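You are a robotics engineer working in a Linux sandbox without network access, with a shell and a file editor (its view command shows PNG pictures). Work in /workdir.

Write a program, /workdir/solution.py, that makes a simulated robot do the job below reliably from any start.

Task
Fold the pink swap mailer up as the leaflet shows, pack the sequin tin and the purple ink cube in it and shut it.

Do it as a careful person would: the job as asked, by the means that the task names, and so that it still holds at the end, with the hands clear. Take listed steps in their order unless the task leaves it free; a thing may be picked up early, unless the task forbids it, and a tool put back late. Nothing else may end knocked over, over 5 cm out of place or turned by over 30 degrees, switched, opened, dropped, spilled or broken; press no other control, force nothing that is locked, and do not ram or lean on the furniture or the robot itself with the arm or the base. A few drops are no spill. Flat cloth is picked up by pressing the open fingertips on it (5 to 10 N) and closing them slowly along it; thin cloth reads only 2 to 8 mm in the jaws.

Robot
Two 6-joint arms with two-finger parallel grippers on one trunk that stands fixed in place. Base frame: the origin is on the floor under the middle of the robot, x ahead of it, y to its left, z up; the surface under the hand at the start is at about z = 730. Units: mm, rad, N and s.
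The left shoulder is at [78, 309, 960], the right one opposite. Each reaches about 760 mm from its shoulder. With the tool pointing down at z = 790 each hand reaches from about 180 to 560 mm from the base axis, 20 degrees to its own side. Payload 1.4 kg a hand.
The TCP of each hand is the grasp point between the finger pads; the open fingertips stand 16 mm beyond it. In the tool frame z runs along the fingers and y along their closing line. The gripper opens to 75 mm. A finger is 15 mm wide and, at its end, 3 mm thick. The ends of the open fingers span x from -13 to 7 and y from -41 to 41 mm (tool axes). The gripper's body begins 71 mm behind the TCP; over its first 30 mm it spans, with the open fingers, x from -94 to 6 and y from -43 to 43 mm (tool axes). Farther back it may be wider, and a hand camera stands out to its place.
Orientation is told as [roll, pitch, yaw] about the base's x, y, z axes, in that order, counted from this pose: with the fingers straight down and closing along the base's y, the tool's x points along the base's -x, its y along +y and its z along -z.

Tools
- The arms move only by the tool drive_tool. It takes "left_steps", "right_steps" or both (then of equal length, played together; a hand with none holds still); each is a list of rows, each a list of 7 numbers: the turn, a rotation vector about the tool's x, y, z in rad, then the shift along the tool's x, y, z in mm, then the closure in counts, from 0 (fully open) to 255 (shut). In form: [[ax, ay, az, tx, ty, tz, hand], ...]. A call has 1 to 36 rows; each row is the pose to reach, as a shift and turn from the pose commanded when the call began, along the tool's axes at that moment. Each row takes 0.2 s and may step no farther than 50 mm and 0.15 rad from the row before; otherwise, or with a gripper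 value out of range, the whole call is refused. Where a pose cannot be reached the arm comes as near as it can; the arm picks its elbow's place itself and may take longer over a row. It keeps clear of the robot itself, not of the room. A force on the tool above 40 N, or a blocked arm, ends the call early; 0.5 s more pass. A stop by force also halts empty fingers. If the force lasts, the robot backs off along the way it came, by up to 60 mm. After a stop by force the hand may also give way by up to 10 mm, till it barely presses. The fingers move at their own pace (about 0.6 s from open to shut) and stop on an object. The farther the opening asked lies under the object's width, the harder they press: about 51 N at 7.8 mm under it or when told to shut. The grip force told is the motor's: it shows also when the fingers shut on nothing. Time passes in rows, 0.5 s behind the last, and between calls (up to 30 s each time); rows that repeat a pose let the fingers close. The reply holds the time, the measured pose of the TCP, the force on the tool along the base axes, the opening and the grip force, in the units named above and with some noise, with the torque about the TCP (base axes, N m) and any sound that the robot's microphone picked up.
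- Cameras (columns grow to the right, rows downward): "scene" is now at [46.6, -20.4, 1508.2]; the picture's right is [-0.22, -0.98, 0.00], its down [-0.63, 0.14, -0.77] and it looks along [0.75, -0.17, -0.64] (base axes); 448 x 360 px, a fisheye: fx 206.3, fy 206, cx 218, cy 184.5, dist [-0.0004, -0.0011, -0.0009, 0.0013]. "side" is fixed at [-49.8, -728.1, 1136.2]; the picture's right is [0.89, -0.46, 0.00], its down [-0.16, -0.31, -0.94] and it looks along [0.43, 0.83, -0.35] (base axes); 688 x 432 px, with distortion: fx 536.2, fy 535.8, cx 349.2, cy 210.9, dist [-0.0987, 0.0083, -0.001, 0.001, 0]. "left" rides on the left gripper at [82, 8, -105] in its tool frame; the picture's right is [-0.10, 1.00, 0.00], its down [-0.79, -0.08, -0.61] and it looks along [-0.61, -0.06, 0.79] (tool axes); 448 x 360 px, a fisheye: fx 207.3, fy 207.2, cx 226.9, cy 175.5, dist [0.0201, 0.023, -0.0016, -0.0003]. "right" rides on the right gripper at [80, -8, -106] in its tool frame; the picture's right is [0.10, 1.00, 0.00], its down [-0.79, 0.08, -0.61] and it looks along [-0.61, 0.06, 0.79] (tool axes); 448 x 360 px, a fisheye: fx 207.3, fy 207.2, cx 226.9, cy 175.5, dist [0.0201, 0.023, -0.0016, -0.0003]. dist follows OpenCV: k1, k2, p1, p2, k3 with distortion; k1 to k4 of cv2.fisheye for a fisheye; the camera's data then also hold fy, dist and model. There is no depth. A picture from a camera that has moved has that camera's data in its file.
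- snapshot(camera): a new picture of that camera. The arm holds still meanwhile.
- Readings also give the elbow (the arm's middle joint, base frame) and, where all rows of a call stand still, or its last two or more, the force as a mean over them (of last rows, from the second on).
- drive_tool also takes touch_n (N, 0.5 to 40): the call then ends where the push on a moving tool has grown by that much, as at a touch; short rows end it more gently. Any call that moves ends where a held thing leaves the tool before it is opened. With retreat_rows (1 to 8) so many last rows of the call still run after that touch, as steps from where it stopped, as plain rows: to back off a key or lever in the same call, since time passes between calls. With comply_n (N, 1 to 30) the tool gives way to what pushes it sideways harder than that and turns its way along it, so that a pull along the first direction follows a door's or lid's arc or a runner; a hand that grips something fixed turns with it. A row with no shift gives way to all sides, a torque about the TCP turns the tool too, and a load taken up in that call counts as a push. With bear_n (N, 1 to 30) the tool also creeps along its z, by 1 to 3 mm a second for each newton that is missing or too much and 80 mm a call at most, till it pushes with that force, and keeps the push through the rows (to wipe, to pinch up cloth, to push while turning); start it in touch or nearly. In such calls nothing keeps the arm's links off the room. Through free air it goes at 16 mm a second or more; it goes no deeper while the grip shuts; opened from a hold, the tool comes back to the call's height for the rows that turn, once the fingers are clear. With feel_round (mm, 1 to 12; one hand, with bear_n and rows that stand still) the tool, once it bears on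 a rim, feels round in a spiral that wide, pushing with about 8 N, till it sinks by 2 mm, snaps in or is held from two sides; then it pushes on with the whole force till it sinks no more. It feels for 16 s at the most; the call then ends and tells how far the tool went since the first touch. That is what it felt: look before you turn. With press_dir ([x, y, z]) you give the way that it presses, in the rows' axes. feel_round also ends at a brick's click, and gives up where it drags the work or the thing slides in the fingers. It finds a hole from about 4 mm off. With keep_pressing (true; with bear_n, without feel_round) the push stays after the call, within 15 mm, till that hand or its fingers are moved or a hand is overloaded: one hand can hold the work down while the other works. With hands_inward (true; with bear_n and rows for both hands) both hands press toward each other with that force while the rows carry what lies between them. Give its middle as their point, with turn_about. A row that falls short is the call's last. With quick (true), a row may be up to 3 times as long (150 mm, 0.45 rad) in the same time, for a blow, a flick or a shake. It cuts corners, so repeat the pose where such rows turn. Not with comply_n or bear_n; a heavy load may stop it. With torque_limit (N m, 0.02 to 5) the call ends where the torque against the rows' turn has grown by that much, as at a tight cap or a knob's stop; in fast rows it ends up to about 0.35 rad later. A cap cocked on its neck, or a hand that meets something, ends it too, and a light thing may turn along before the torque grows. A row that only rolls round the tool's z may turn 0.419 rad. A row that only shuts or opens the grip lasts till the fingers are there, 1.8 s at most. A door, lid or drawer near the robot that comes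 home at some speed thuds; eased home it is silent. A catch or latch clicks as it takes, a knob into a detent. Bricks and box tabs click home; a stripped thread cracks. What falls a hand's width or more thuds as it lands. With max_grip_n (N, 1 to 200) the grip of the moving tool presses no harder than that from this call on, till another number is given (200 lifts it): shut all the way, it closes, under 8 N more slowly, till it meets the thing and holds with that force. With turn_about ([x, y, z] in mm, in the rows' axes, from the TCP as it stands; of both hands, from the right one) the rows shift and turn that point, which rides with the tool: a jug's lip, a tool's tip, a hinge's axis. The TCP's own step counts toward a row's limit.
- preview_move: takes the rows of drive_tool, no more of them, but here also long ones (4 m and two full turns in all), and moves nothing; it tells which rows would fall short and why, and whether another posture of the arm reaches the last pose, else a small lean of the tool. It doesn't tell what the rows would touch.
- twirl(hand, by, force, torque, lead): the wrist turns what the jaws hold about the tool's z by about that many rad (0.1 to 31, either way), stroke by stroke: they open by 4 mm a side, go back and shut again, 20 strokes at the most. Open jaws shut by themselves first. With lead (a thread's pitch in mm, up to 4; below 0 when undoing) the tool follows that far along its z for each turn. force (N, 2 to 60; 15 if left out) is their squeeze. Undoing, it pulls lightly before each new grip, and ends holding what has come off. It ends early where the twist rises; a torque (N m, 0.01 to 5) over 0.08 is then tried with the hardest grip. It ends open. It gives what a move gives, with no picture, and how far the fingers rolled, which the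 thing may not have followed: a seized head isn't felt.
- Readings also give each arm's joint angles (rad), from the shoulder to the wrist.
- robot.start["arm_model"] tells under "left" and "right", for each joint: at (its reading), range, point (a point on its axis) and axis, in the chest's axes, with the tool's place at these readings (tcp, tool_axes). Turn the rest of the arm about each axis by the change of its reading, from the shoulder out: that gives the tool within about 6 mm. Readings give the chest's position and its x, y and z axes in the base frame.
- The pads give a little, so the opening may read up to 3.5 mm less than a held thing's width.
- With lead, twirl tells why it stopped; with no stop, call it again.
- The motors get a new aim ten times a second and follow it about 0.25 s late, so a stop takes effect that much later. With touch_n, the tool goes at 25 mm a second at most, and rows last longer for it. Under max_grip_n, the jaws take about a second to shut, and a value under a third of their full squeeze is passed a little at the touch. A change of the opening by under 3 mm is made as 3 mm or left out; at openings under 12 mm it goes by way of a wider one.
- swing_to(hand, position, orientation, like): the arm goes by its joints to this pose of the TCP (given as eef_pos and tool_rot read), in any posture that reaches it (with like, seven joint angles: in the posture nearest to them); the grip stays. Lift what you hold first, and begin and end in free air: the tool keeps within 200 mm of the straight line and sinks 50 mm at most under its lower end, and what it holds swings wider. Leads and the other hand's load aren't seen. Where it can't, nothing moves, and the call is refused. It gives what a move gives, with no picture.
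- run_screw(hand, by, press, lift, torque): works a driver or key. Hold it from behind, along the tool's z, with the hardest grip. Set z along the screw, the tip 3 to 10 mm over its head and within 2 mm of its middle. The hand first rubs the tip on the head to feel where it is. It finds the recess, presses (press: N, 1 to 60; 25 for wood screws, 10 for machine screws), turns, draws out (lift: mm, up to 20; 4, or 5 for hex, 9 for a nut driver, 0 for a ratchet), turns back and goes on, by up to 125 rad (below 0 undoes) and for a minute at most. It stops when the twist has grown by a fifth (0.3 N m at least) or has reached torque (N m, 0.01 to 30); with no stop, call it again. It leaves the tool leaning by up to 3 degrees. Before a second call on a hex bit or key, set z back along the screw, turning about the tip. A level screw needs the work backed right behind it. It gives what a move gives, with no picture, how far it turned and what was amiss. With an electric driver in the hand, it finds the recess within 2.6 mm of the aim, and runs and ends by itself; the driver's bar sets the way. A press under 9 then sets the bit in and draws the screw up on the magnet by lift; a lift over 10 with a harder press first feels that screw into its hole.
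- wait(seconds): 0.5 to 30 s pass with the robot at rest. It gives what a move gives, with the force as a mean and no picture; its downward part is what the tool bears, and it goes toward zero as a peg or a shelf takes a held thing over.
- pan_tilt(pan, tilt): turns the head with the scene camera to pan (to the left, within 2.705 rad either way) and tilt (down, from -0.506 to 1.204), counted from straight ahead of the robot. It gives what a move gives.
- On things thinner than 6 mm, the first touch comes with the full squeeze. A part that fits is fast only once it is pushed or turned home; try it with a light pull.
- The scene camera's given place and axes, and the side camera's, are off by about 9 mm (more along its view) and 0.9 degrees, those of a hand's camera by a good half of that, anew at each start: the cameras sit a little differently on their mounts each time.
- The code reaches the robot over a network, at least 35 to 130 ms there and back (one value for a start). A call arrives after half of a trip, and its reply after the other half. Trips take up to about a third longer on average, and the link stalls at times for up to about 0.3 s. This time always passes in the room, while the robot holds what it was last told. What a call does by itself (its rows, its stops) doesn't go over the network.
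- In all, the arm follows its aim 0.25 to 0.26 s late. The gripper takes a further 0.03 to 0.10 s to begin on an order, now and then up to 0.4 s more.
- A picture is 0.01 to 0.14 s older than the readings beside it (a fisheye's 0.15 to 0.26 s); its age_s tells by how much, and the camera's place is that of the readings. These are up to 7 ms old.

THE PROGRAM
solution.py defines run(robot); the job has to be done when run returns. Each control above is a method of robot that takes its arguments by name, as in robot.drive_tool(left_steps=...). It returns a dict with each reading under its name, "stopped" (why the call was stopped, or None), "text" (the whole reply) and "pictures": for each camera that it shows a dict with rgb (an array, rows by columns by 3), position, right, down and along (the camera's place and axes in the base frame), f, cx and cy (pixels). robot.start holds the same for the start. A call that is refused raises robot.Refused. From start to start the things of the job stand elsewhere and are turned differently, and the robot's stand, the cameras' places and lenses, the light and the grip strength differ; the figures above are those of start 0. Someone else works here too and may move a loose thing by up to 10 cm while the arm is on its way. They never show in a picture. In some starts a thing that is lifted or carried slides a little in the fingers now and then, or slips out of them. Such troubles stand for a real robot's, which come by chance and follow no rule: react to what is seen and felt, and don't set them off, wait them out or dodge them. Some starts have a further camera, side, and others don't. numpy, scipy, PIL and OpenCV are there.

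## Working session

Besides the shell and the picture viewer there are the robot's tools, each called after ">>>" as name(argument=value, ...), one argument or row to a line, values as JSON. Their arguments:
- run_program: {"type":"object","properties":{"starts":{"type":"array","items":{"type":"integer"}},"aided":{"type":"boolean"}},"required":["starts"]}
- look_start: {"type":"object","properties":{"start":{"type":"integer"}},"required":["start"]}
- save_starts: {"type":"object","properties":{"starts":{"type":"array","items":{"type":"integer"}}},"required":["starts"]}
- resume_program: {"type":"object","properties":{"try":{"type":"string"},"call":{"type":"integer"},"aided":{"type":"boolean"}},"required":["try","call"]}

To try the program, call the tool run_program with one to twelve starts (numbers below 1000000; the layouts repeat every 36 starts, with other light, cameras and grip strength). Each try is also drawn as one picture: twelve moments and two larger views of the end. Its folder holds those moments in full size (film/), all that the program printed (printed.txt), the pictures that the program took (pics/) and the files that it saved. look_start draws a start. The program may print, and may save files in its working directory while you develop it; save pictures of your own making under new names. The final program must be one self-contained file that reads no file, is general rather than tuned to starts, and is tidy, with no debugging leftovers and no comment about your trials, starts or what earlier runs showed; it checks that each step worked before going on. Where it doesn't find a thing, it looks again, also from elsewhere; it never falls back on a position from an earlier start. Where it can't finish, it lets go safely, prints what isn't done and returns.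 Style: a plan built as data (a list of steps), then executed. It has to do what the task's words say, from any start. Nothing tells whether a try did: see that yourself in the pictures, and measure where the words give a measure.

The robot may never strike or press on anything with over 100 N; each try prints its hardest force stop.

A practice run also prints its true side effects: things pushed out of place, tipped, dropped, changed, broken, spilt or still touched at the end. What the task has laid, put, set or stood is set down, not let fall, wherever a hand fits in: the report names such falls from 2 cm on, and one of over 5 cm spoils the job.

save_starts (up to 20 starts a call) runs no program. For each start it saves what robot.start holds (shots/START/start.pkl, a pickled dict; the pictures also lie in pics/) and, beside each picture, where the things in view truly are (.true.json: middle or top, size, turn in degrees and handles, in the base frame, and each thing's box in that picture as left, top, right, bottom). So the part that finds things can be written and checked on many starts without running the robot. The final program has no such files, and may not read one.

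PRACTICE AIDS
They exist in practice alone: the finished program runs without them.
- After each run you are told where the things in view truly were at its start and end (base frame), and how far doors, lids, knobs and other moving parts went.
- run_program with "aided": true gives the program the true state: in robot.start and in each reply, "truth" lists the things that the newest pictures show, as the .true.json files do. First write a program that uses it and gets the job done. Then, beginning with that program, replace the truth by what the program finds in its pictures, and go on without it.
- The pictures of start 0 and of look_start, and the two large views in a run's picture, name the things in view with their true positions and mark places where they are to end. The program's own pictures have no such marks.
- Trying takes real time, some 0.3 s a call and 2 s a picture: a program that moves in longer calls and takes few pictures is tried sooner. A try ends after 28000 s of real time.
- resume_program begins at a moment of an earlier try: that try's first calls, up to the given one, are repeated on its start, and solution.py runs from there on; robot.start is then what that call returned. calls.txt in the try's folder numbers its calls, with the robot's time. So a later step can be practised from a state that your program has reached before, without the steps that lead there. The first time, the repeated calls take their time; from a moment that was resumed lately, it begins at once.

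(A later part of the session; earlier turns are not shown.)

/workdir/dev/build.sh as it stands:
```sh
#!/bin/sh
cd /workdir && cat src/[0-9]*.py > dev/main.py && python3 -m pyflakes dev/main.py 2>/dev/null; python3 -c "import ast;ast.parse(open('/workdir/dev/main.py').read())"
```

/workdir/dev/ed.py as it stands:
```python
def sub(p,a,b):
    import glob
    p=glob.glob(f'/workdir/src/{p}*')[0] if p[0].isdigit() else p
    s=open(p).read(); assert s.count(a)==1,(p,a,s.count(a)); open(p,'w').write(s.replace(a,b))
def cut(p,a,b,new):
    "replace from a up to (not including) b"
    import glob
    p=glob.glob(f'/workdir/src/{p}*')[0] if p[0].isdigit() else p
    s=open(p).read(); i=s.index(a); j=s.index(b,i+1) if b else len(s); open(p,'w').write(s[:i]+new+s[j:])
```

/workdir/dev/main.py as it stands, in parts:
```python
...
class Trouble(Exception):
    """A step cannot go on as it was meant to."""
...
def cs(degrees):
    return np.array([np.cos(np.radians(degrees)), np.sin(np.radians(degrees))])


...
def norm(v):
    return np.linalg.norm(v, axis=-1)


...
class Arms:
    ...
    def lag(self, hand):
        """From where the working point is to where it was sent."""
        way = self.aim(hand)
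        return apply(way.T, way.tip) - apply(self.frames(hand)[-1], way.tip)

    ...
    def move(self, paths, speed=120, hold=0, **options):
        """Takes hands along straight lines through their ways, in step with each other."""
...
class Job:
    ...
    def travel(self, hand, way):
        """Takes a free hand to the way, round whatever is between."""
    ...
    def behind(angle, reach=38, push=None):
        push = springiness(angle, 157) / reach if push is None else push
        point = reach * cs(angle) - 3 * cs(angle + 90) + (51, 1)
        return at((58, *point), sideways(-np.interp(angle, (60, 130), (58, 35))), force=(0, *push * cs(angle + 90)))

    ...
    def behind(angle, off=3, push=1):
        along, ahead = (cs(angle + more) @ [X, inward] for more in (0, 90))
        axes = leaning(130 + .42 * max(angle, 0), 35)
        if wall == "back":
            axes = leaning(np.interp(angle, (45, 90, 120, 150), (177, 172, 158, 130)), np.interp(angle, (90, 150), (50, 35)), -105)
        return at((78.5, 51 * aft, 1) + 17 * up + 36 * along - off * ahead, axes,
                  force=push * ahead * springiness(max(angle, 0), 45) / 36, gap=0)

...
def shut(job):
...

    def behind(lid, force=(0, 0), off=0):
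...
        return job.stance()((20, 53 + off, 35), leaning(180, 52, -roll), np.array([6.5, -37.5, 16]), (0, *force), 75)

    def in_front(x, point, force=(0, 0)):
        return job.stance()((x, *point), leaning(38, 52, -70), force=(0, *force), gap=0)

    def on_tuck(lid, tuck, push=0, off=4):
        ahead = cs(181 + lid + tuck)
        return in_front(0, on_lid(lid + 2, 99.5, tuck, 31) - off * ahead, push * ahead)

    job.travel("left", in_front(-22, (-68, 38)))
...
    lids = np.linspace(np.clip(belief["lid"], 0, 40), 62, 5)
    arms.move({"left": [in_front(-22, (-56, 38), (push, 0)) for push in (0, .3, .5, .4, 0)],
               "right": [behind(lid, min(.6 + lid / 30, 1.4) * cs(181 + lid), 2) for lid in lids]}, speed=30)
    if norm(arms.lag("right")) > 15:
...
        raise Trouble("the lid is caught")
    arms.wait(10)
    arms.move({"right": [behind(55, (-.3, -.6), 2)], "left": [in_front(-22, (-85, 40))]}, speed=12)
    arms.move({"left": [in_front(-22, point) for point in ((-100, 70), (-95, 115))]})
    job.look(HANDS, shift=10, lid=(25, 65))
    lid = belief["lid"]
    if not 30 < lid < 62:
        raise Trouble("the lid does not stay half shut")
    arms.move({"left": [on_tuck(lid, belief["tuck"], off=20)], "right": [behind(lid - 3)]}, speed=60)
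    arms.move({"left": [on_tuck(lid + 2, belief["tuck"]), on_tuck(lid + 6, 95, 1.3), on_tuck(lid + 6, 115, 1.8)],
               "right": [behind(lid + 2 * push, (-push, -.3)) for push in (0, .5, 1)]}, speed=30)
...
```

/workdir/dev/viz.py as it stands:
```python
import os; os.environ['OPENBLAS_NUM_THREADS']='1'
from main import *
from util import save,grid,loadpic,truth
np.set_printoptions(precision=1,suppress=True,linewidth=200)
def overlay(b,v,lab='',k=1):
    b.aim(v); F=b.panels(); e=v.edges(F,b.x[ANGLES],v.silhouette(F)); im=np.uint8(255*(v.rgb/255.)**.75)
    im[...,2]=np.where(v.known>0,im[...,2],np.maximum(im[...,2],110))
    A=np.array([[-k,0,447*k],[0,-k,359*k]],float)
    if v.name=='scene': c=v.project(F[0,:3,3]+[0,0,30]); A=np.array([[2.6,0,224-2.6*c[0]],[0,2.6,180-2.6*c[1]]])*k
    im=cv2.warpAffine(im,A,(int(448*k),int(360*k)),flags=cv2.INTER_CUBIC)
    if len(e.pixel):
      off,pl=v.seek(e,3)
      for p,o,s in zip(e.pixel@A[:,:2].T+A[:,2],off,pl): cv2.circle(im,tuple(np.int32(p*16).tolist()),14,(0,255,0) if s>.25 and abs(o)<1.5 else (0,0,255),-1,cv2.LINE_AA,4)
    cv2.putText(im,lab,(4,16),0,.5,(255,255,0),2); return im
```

```bash
cd /workdir
cat > /tmp/e5.py <<'E'
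import sys; sys.path.insert(0,'/workdir/dev')
from ed import *
sub('88','def behind(lid, force=(0, 0), off=0):','def behind(lid, force=(0, 0), off=0, height=35):')
sub('88','(20, 53 + off, 35)','(20, 53 + off, height)')
cut('88','    job.travel("left", in_front(-22, (-68, 38)))','    if norm(arms.lag("right")) > 15','''    job.travel("left", in_front(7, (-68, 39)))
    job.travel("right", behind(belief["lid"] - 15, off=22))
    lids, squeezes = np.linspace(np.clip(belief["lid"], 0, 40), 62, 5), (1.5, 2.5, 2, 1, 0)
    arms.move({"left": [in_front(7, (-56, 39), (1.2 * squeeze, 0)) for squeeze in squeezes],
               "right": [behind(lid, min(.6 + lid / 30, 1.4) * cs(181 + lid) - (squeeze, 0), 2 - squeeze, 35 - 4 * squeeze)
                         for lid, squeeze in zip(lids, squeezes)]}, speed=30)
''')
sub('88','raise Trouble("the lid is caught")','raise Trouble("the lid does not come down")')
sub('88','in_front(-22, (-85, 40))','in_front(0, (-85, 40))')
E
python3 /tmp/e5.py && sh dev/build.sh; cat runs/079*/log.txt | grep TIGHT | awk '{k=$3" "$4; n[k]++; if(!(k in m)||$8<m[k]){m[k]=$8;s[k]=$6;e[k]=$10}} END{for(k in n) print k,n[k],"start",s[k],"min",m[k],"end",e[k]}' | sort; f() { sed 's/  */ /g;s/\[ /[/g;s/ \]/]/g;s/\. / /g;s/\.\]/]/g' | cut -c1-140; }; awk '/STEP 19/,/PRINT/' runs/079_start5/log.txt | grep -v let_go | f; awk '/STEP 4/,/PRINT/' runs/079_start34/log.txt | f | tail -3
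```

```text
fold_ear:1427 l 4 start 117 min 4 end 5
fold_ear:1427 r 8 start 117 min 3 end 3
roll_side:1463 r 1 start 4 min 4 end 31
straighten_back:1442 r 1 start 50 min 2 end 4
take:1187 r 3 start 117 min -53 end -52
277 STEP 19 fold the right wing
286 look fold_wing:1501 lrs [0.98] [420 -5 -91] d [-0.7 2.3 -0.6] L=-2 T=-0 
289 look fold_wing:1513 l [0.83] [422 -6 -91] d [0.6 1.2 -0.8] L=-1/-2 T=-1/-1 
290 move fold_wing:1514 l lag [0.8 -0.8 -2.1] F [-0.1 -0.2 0] g 49.9
294 move fold_wing:1520 r lag [-25 -5.2 2.7] F [5.6 -1 2.9] g 1.2 l lag [8.9 -12 -2.6] F [-5.6 -0.1 2.8] g 1.6
295 move fold_wing:1521 r lag [8.5 -2.9 -9.1] F [0.7 0 1.9] g 1.2 l lag [8.6 -3.3 -3.6] F [-1.6 0.7 0.1] g 1.6
303 look fold_wing:1524 lrs [0.7, 0.72, 0.74] [408 -36 -89] d [2.7 6.7 -0.6] tilt6 L=-1/-3 T=-10/1! RW=40/25! 
303 PRINT fold the right wing: it did not come out as it should
50 see find:1175 ink cube l 0.83[331 221 84] 0.21[429 139 24] true ([337.0, 223.0, 739.0], 0)
50 TIGHT take:1187 r start 117 min -50 end -49
50 PRINT stand the ink cube aside: an arm would come too near the robot itself
```

```bash
cd /workdir && ls runs/079_start4/ck_4*.pkl runs/079_start20/ck_[34][0-9][0-9].pkl runs/079_start27/ck_4*.pkl | tr '\n' ' '; grep "STEP 25" runs/079_start{4,5,20,27}/log.txt
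```

```text
runs/079_start20/ck_322.pkl runs/079_start20/ck_351.pkl runs/079_start20/ck_361.pkl runs/079_start20/ck_380.pkl runs/079_start20/ck_399.pkl runs/079_start27/ck_40.pkl runs/079_start27/ck_405.pkl runs/079_start27/ck_424.pkl runs/079_start27/ck_44.pkl runs/079_start4/ck_40.pkl runs/079_start4/ck_416.pkl runs/079_start4/ck_435.pkl runs/079_start4/ck_44.pkl runs/079_start4/log.txt:435 STEP 25 shut the lid
runs/079_start5/log.txt:426 STEP 25 shut the lid
runs/079_start20/log.txt:399 STEP 25 shut the lid
runs/079_start27/log.txt:424 STEP 25 shut the lid
```

```bash
cd /workdir && wc -l src/*.py && cat dev/wrap.py && cat dev/harness.py
```

```text
   99 src/10_base.py
  106 src/20_arm.py
   99 src/30_card.py
  140 src/40_view.py
   45 src/45_things.py
  167 src/50_belief.py
  183 src/60_motion.py
  185 src/70_job.py
  100 src/80_setup.py
  122 src/82_things.py
  138 src/84_walls.py
  106 src/86_sides.py
  157 src/88_lid.py
   91 src/99_plan.py
 1738 total
import sys; sys.path.insert(0,'/workdir/dev')
import harness
def run(robot): harness.run(robot)
"""dev wrapper: logs truth beside each look, keeps overlays and checkpoints"""
import sys,pickle,time,traceback,os
from viz import *
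import main
SH={'front wall':'front','back wall':'back','lid':'lid','tuck flap':'tuck'}
for s in HANDS: SH.update({s+' '+k:(s+' '+v).replace(' ','_') for k,v in {'front ear':'front ear','back ear':'back ear','lid wing':'wing','outer wall':'outer','wall top':'top','inner wall':'inner'}.items()})
ab=lambda k:''.join(w[0] for w in k.split('_')).upper()
class Spy:
    def __init__(s,robot,n=0): s.r=robot; s.n=n; s.start=robot.start; s.Refused=robot.Refused; s.T={}; s.pics=0; s.t=0
    def __getattr__(s,k):
        def f(**a):
            r=getattr(s.r,k)(**a); s.n+=1; s.pics+=k=='snapshot'; s.t=r.get('t',s.t)
            if k=='snapshot': s.T.update({t['name']:t for t in r.get('truth',[])})
            if r.get('heard'): log('HEARD',r['heard'])
            if r.get('stopped'): log('STOP',r['stopped'])
            return r
        return f
import copyreg
def thing(n): return TIN if 'tin' in n else CUBE
copyreg.pickle(Thing,lambda t:(thing,(t.name,)))
LOG=None; spy=None
def log(*a): LOG.write(f'{spy.n} '+' '.join(map(str,a))+'\n'); LOG.flush()
def where(d=2):
    f=sys._getframe(d); return f'{f.f_code.co_name}:{f.f_lineno}'
look0=Job.look; move0=Arms.move; count=0
def look(job,*a,**k):
    global count
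    spy.T={}; V=[]; view0=job.view; job.view=lambda c:(V.append(view0(c)),V[-1])[1]; err=None; b=job.belief; S=[]
    pre=pickle.dumps(b); up=b.update; b.update=lambda *a:(r:=up(*a),S.append(round(float(r[0]),2)))[0]
    try: r=look0(job,*a,**k)
    except Trouble as e: err=e
    del job.view,b.update
    m=spy.T.get('pink swap mailer'); tr={SH[n[17:]]:t['now'] for n,t in spy.T.items() if n[17:] in SH and 'now' in t}
    d=b.x[PLACE]-[*m['centre'][:2],m['yaw']] if m else np.zeros(3); d[2]=wrap(d[2])
    ang=' '.join(f"{ab(c)}={b[c]:.0f}"+(f"/{tr[c]:.0f}" if c in tr else '')+('!' if c in tr and abs(tr[c]-b[c])>6 else '') for c in CREASES if c not in b.settled or abs(tr.get(c,b[c])-b[c])>6)
    log('look',where(),''.join(v.name[0] for v in V),S,b.x[PLACE].round(),'d',d,f"tilt{m['tilt']}" if m and m['tilt'] else '',ang,'FAIL' if err else '')
    os.makedirs('ov',exist_ok=True); save(f'ov/{spy.n:04d}.jpg',np.hstack([overlay(b,v,f'{spy.n} {where()}') for v in V]))
    pickle.dump((pre,[(v.name,v.q,v.data,np.packbits(v.known>0)) for v in V],a,k,bool(job.holders),m,tr),open(f'ov/{spy.n:04d}.pkl','wb'))
    if err: raise err
    return r
def move(arms,paths,*a,**k):
    w=where()
    try: move0(arms,paths,*a,**k)
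    except Trouble as e: log('move',w,'TROUBLE',e); raise
    R=arms.belief.box[:3,:3].T
    log('move',w,*[f"{h[0]} lag {R@arms.lag(h)} F {R@arms.reply[h+'_force']} g {arms.opening(h)}" for h in paths])
    if w.split(':')[0] in TELL: tell(None)
TELL=[]
sight0=Thing.sightings
def sight(t,v,cells):
    R=list(sight0(t,v,cells)); tr=spy.T.get({TIN:'sequin tin',CUBE:'purple ink cube'}[t])
    log('see',where(),t.name,v.name[0],*[f'{s:.2f}{p.round()}' for s,p in R[:2]],'true',tr and (tr['centre'],tr['tilt']))
    if tr: os.makedirs('ov',exist_ok=True); pickle.dump([(f'{spy.n}{v.name[0]}',t,(v.name,v.data,v.T,np.packbits(v.known>0)),np.array(tr['centre'][:2]),cells)],open(f'ov/item{spy.n}{v.name[0]}.pkl','wb'))
    return iter(R)
swing0=Arms.swing; JOB=[None]
def swing(arms,hand,legs):
    j=JOB[0]; P=j.belief.panels(); c=[j.clearance(hand,q,g,P) for a,b,g in legs for q in np.linspace(a,b,2+int(abs(np.subtract(a,b))@SWAY/12))]
    if min(c)<5: log('TIGHT',where(3),hand[0],'start %.0f min %.0f end %.0f'%(c[0],min(c),c[-1]))
    swing0(arms,hand,legs)
init0=View.__init__
def init(v,name,data,q=None): init0(v,name,data,q); v.data=data
def run(robot,resume=None,until=None,extra=None,first=None):
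    global LOG,spy
    View.__init__=init; Arms.swing=swing; Thing.sightings=sight; Job.look=look; Arms.move=move; LOG=open('log.txt','w'); spy=Spy(robot); job=Job(spy); k0=0; t0=time.time()
    main.print=lambda *a:(log('PRINT',*a),print(spy.n,*a))
    if resume:
        job,k0,spy.n=pickle.load(open(f'/workdir/runs/{resume[0]}/ck_{resume[1]}.pkl','rb')); job.robot=job.arms.robot=spy
        job.things={thing(t.name):p for t,p in job.things.items()}
        for k,v in vars(Job(spy)).items(): vars(job).setdefault(k,v)
    JOB[0]=job
    for k,step in enumerate(PLAN):
        if k<(k0 if first is None else first): continue
        log('STEP',k,step.name)
        bad=main.carry_out(job,step)
        if bad: print('FAILED',k,step.name); break
        job.robot=job.arms.robot=None; pickle.dump((job,k+1,spy.n),open(f'ck_{spy.n}.pkl','wb')); job.robot=job.arms.robot=spy
        if k==until: break
    if extra: extra(job)
    log('END',f'sim {spy.t:.0f} real {time.time()-t0:.0f} cpu {time.process_time():.0f} pics {spy.pics}')
def tell(job,lab='',cam='scene'):
    spy.T={}; spy.snapshot(camera=cam); m=spy.T.get('pink swap mailer')
    log('TRUE',lab,m and (m['centre'],m['yaw'],m['tilt']),' '.join(f"{ab(SH[n[17:]])}={t['now']:.0f}" for n,t in spy.T.items() if n[17:] in SH and 'now' in t and (abs(t['now']-89.5)>2 or SH[n[17:]] in('lid','tuck'))))
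def ck(job,k=99):
    job.robot=job.arms.robot=None; pickle.dump((job,k,spy.n),open(f'ck_{spy.n}.pkl','wb')); job.robot=job.arms.robot=spy; log('CK')
```

```bash
cd /workdir && cat src/88_lid.py src/99_plan.py
```

```text
# ---------------------------------------------------------------- steps: the lid

def on_lid(lid, reach=99.5, tuck=0, beyond=0):
    """The point (y, z) that far along the lid and then that far along the tuck, for those crease angles."""
    return cs(np.cumsum([89, lid, tuck])) @ (48, reach, beyond) + (51, .75)


def fold_wing(job, hand):
    holder, arms, wing = other(hand), job.arms, hand + "_wing"
    job.release()
    job.look()

    def on_tuck(reach, gap=None, x=45):
        return pinch(job.stance(holder), x, on_lid(0, reach), 89, 35, gap)

    def behind(angle, off=4, push=1):
        along, ahead = (cs(angle + more) @ [X, -Y] for more in (0, 90))
        axes = leaning(np.interp(angle, (0, 90, 160), (165, 140, 120)), np.interp(angle, (0, 90, 160), (30, 35, 55)))
        return job.stance(hand)(np.r_[72.3, on_lid(0, 70)] + 31 * along - off * ahead, axes,
                                force=push * ahead * springiness(angle, 92) / 31, gap=0)

    job.travel(holder, on_tuck(165, 50, 80))
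    job.look([holder], shift=2)
    arms.move({holder: [on_tuck(160, 50, 80), on_tuck(85)]})
    job.clamp(holder)
    job.belief.expect(lid=2, tuck=0)
    start = job.belief[wing]
    job.travel(hand, behind(start, 22, 0))
    sweep = [behind(angle) for angle in np.linspace(start, 150, 6)]
    arms.move({hand: sweep, holder: [arms.aim(holder, force=-.6 * way.force - 2 * Z) for way in sweep]}, speed=60, hold=25)
    arms.move({hand: [behind(angle, 7, 0) for angle in (120, 90, 60, 30)], holder: [arms.aim(holder, force=0 * Z)]})
    job.let_go(hand)
    job.let_go(holder, 90)
    job.look(**{wing: (60, 130)})


def fold_tuck(job):
    """Takes the tuck and turns it about its crease, while the lid gives way backward."""
    hold_front(job, "left")
    at, arms, lid, tuck = job.stance(), job.arms, job.belief["lid"], job.belief["tuck"]

    def held(lid, tuck, gap=0, beyond=20, x=35, push=0):
        push *= (springiness(tuck, 135) + springiness(-lid, 144) * (lid < -3) + 15 * cs(lid)[1]) / 99.5
        return pinch(at, x, on_lid(lid, 99.5, tuck, beyond), 89 + lid + tuck, 35, gap, push * cs(lid))

    job.travel("right", held(lid, tuck, 40, 62, 62))
    arms.move({"right": [held(lid, tuck, 40)]})
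    job.clamp("right")
    shapes = [shape for shape in ((0, 20), (-10, 50), (-20, 80), (-35, 110), (-55, 132)) if shape[1] > tuck]
    arms.move({"right": [held(*shape, push=1) for shape in shapes], "left": [arms.aim("left", force=-X - 3 * Z)]})
    arms.wait(12)
    arms.move({"right": [held(-30, 97), held(-10, 74)], "left": [arms.aim("left", force=-Z)]})
    job.let_go("right", 55)
    job.look(lid=(-35, 5), tuck=(50, 105))


def make_room(job):
    """Stands the mailer a little farther out, where the hands have room in front of it."""
    job.station = np.array([max(job.station[0], 445), 0, -96])
    if (abs(wrap(job.belief.x[PLACE] - job.station)) > (12, 30, 7)).any() and job.belief["lid"] < 25:
        hold_front(job, "left")
        there = on_table(*job.station) @ inv(job.belief.box) @ job.arms.frames("left")[-1]
        job.arms.move({"left": [job.arms.aim("left", T=there)]}, speed=50)
        job.belief.x[PLACE] = job.station
    job.release()
    job.look()


def pack(job, thing, x):
    """Carries the thing low to the mailer's side, lifts it over the wall there and stands it inside at x."""
    def inside(x, y, height):
        return holding(apply(job.belief.box, (x, y, 0)), Grasp(None, job.belief.x[2] + 90, PACKING_LEAN), height)

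    def fetches():
        place = find(job, thing)
        for grasp in grasps(job, thing, place, [PACKING_LEAN]):
            ways = passage(job, thing, grasp.hand, holding(place, grasp, 27), inside(150 * SIDE[grasp.hand], -20, 27))
            if ways:
                yield grasp, ways

    job.release()
    fetch = next(fetches(), None)
    if fetch is None:
        move_to_clear(job, thing, 40 - norm(abs(GROUND[..., :2]) - (job.station[0] + 40, 230)))
    grasp, ways = fetch or first(fetches(), f"the {thing.name} cannot be taken")
    take(job, thing, grasp)
    job.arms.move({grasp.hand: ways})
    job.look([grasp.hand, "scene"])
    set_down(job, [inside(130 * SIDE[grasp.hand], -28, 74), inside(x, -24, 74), inside(x, -12, 45), inside(x, -4, 14)])
    job.arms.move({grasp.hand: [inside(x, -12, 45), inside(x, -45, 90)]})


def close_wings(job):
    """Nudges both wings inward at once: one that leans out would land on the side wall."""
    def beside(hand, x, push=0):
        point = on_lid(job.belief["lid"], 66, 90, 27)
        return job.stance(hand)((x, *point), leaning(150, 40), force=-push * X, gap=0)

    for hand in HANDS:
        job.travel(hand, beside(hand, 100))
    job.arms.move({hand: [beside(hand, 66 - 2 * job.attempt, .5)] for hand in HANDS}, speed=40, hold=8)
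    job.arms.move({hand: [beside(hand, 115)] for hand in HANDS}, speed=60)
    job.look(HANDS, shift=3, left_wing=(80, 115), right_wing=(80, 115))


def shut(job):
    """The right hand backs the mailer with one finger and lowers the lid with the other. The left hand bends the tuck in."""
    belief, arms = job.belief, job.arms
    make_room(job)
    if job.inland[cell(apply(belief.box, -25 * Y))] < 20:
        raise Trouble("the mailer is too near the table's edge")
    if belief["lid"] < 20:
        close_wings(job)

    def behind(lid, force=(0, 0), off=0, height=35):
        roll = np.interp(lid, (-32, 0, 15, 42, 65, 93), (116, 92, 77, 60, 40, 10))
        return job.stance()((20, 53 + off, height), leaning(180, 52, -roll), np.array([6.5, -37.5, 16]), (0, *force), 75)

    def in_front(x, point, force=(0, 0)):
        return job.stance()((x, *point), leaning(38, 52, -70), force=(0, *force), gap=0)

    def on_tuck(lid, tuck, push=0, off=4):
        ahead = cs(181 + lid + tuck)
        return in_front(0, on_lid(lid + 2, 99.5, tuck, 31) - off * ahead, push * ahead)

    job.travel("left", in_front(7, (-68, 39)))
    job.travel("right", behind(belief["lid"] - 15, off=22))
    lids, squeezes = np.linspace(np.clip(belief["lid"], 0, 40), 62, 5), (1.5, 2.5, 2, 1, 0)
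    arms.move({"left": [in_front(7, (-56, 39), (1.2 * squeeze, 0)) for squeeze in squeezes],
               "right": [behind(lid, min(.6 + lid / 30, 1.4) * cs(181 + lid) - (squeeze, 0), 2 - squeeze, 35 - 4 * squeeze)
                         for lid, squeeze in zip(lids, squeezes)]}, speed=30)
    if norm(arms.lag("right")) > 15:
        arms.move({"right": [behind(0, off=8), behind(-25, off=22)]}, speed=30)
        raise Trouble("the lid does not come down")
    arms.wait(10)
    arms.move({"right": [behind(55, (-.3, -.6), 2)], "left": [in_front(0, (-85, 40))]}, speed=12)
    arms.move({"left": [in_front(-22, point) for point in ((-100, 70), (-95, 115))]})
    job.look(HANDS, shift=10, lid=(25, 65))
    lid = belief["lid"]
    if not 30 < lid < 62:
        raise Trouble("the lid does not stay half shut")
    arms.move({"left": [on_tuck(lid, belief["tuck"], off=20)], "right": [behind(lid - 3)]}, speed=60)
    arms.move({"left": [on_tuck(lid + 2, belief["tuck"]), on_tuck(lid + 6, 95, 1.3), on_tuck(lid + 6, 115, 1.8)],
               "right": [behind(lid + 2 * push, (-push, -.3)) for push in (0, .5, 1)]}, speed=30)
    arms.settle("left", 1)
    arms.move({"left": [on_tuck(58, 115, 1.8), on_tuck(63, 115, 1.8)],
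               "right": [behind(60, (-1.6, -1.4)), behind(75, (-1.6, -2))]}, speed=25)
    arms.settle("right", 1)
    arms.move({"left": [drawn_back(on_tuck(63, 115), by) for by in (20, 50)], "right": [behind(80, (-.3, -2))]}, speed=40)
    arms.move({"right": [behind(92, (0, -3))]}, speed=25)
    arms.wait(20)
    arms.move({"right": [behind(88), behind(60, off=10)]}, speed=40)
    job.let_go("right", 70)
    belief.expect(tuck=85)
    job.look(lid=(0, 92))


# ---------------------------------------------------------------- the plan

Step = namedtuple("Step", "name action arguments check tries", defaults=((), None, 3))


def bent(crease, least):
    return lambda job: job.belief[crease] >= least


def locked(side):
    return lambda job: job.belief.settled.get(side + "_inner", 0) > 0


def turned(job):
    return abs(wrap(job.belief.x[2] + 90)) < 35


def packed(thing):
    def shown(view, belief):
        tint = view.logs @ thing.tint
        tint = view.known * (tint - cv2.mean(tint, view.silhouette(belief.panels()) * (view.known > 0))[0])
        patches = cv2.erode(sample(tint, view.project(GROUND + thing.height * Z)), np.ones((4, 4)))
        return patches[(abs(apply(inv(belief.box), GROUND)[..., :2]) < (62, 36)).all(2)].max() > .14

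    def check(job):
        job.retire()
        return any(shown(view, job.belief) for view in job.look())
    return check


PLAN = [
    Step("find the mailer", find_mailer),
    Step("calibrate the left arm", calibrate, ("left", (.2, .4, .6, .8, 1))),
    Step("calibrate the right arm", calibrate, ("right", (.2, .4, .6, .8, 1))),
    Step("choose a place to work", choose_bench),
    Step("stand the ink cube aside", put_aside, (CUBE,)),
    Step("stand the sequin tin aside", put_aside, (TIN,)),
    Step("lay the blank out", lay_out),
    Step("calibrate the left arm at the bench", calibrate, ("left", (1, 1, 1, 1))),
    Step("calibrate the right arm at the bench", calibrate, ("right", (1, 1, 1, 1))),
    Step("crease the front wall", crease_front, (), bent("front", 11), 5),
    Step("crease the back wall", crease_back, (), bent("back", 22)),
    Step("raise the back wall", raise_back, (), bent("back", 91)),
    Step("raise the front wall and turn it to the robot", turn_mailer, (), turned),
    Step("fold the right back ear in", fold_ear, ("right", "back"), bent("right_back_ear", 65)),
    Step("fold the right front ear in", fold_ear, ("right", "front"), bent("right_front_ear", 65)),
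    Step("roll the right side wall over and lock it", roll_side, ("right",), locked("right")),
    Step("fold the left back ear in", fold_ear, ("left", "back"), bent("left_back_ear", 65)),
    Step("fold the left front ear in", fold_ear, ("left", "front"), bent("left_front_ear", 65)),
    Step("roll the left side wall over and lock it", roll_side, ("left",), locked("left")),
    Step("fold the right wing", fold_wing, ("right",), bent("right_wing", 86)),
    Step("fold the left wing", fold_wing, ("left",), bent("left_wing", 86)),
    Step("fold the tuck flap", fold_tuck, (), bent("tuck", 62)),
    Step("make room in front of the mailer", make_room),
    Step("pack the sequin tin", pack, (TIN, 25), packed(TIN), 4),
    Step("pack the ink cube", pack, (CUBE, -28), packed(CUBE), 4),
    Step("shut the lid", shut, (), bent("lid", 82)),
]


def carry_out(job, step):
    """Tries a step till its check holds. Returns what is amiss, or None."""
    amiss, upset = None, False
    for job.attempt in range(step.tries):
        try:
            if upset:
                job.free_hands()
                job.look(shift=15, sweep=45)
            if not (upset and step.check and step.check(job)):
                step.action(job, *step.arguments)
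            if step.check is None or step.check(job):
                return None
            amiss, upset = "it did not come out as it should", False
        except (Trouble, job.robot.Refused) as trouble:
            amiss, upset = str(trouble), True
        print(f"{step.name}: {amiss}")
    return amiss


def run(robot):
    job = Job(robot)
    for index, step in enumerate(PLAN):
        if carry_out(job, step):
            print("Not done:", "; ".join(left.name for left in PLAN[index:]))
            break
    else:
        print("The mailer is folded, packed and shut.")
    try:
        job.free_hands()
    except (Trouble, robot.Refused) as trouble:
        print(f"The hands are not clear: {trouble}")
```

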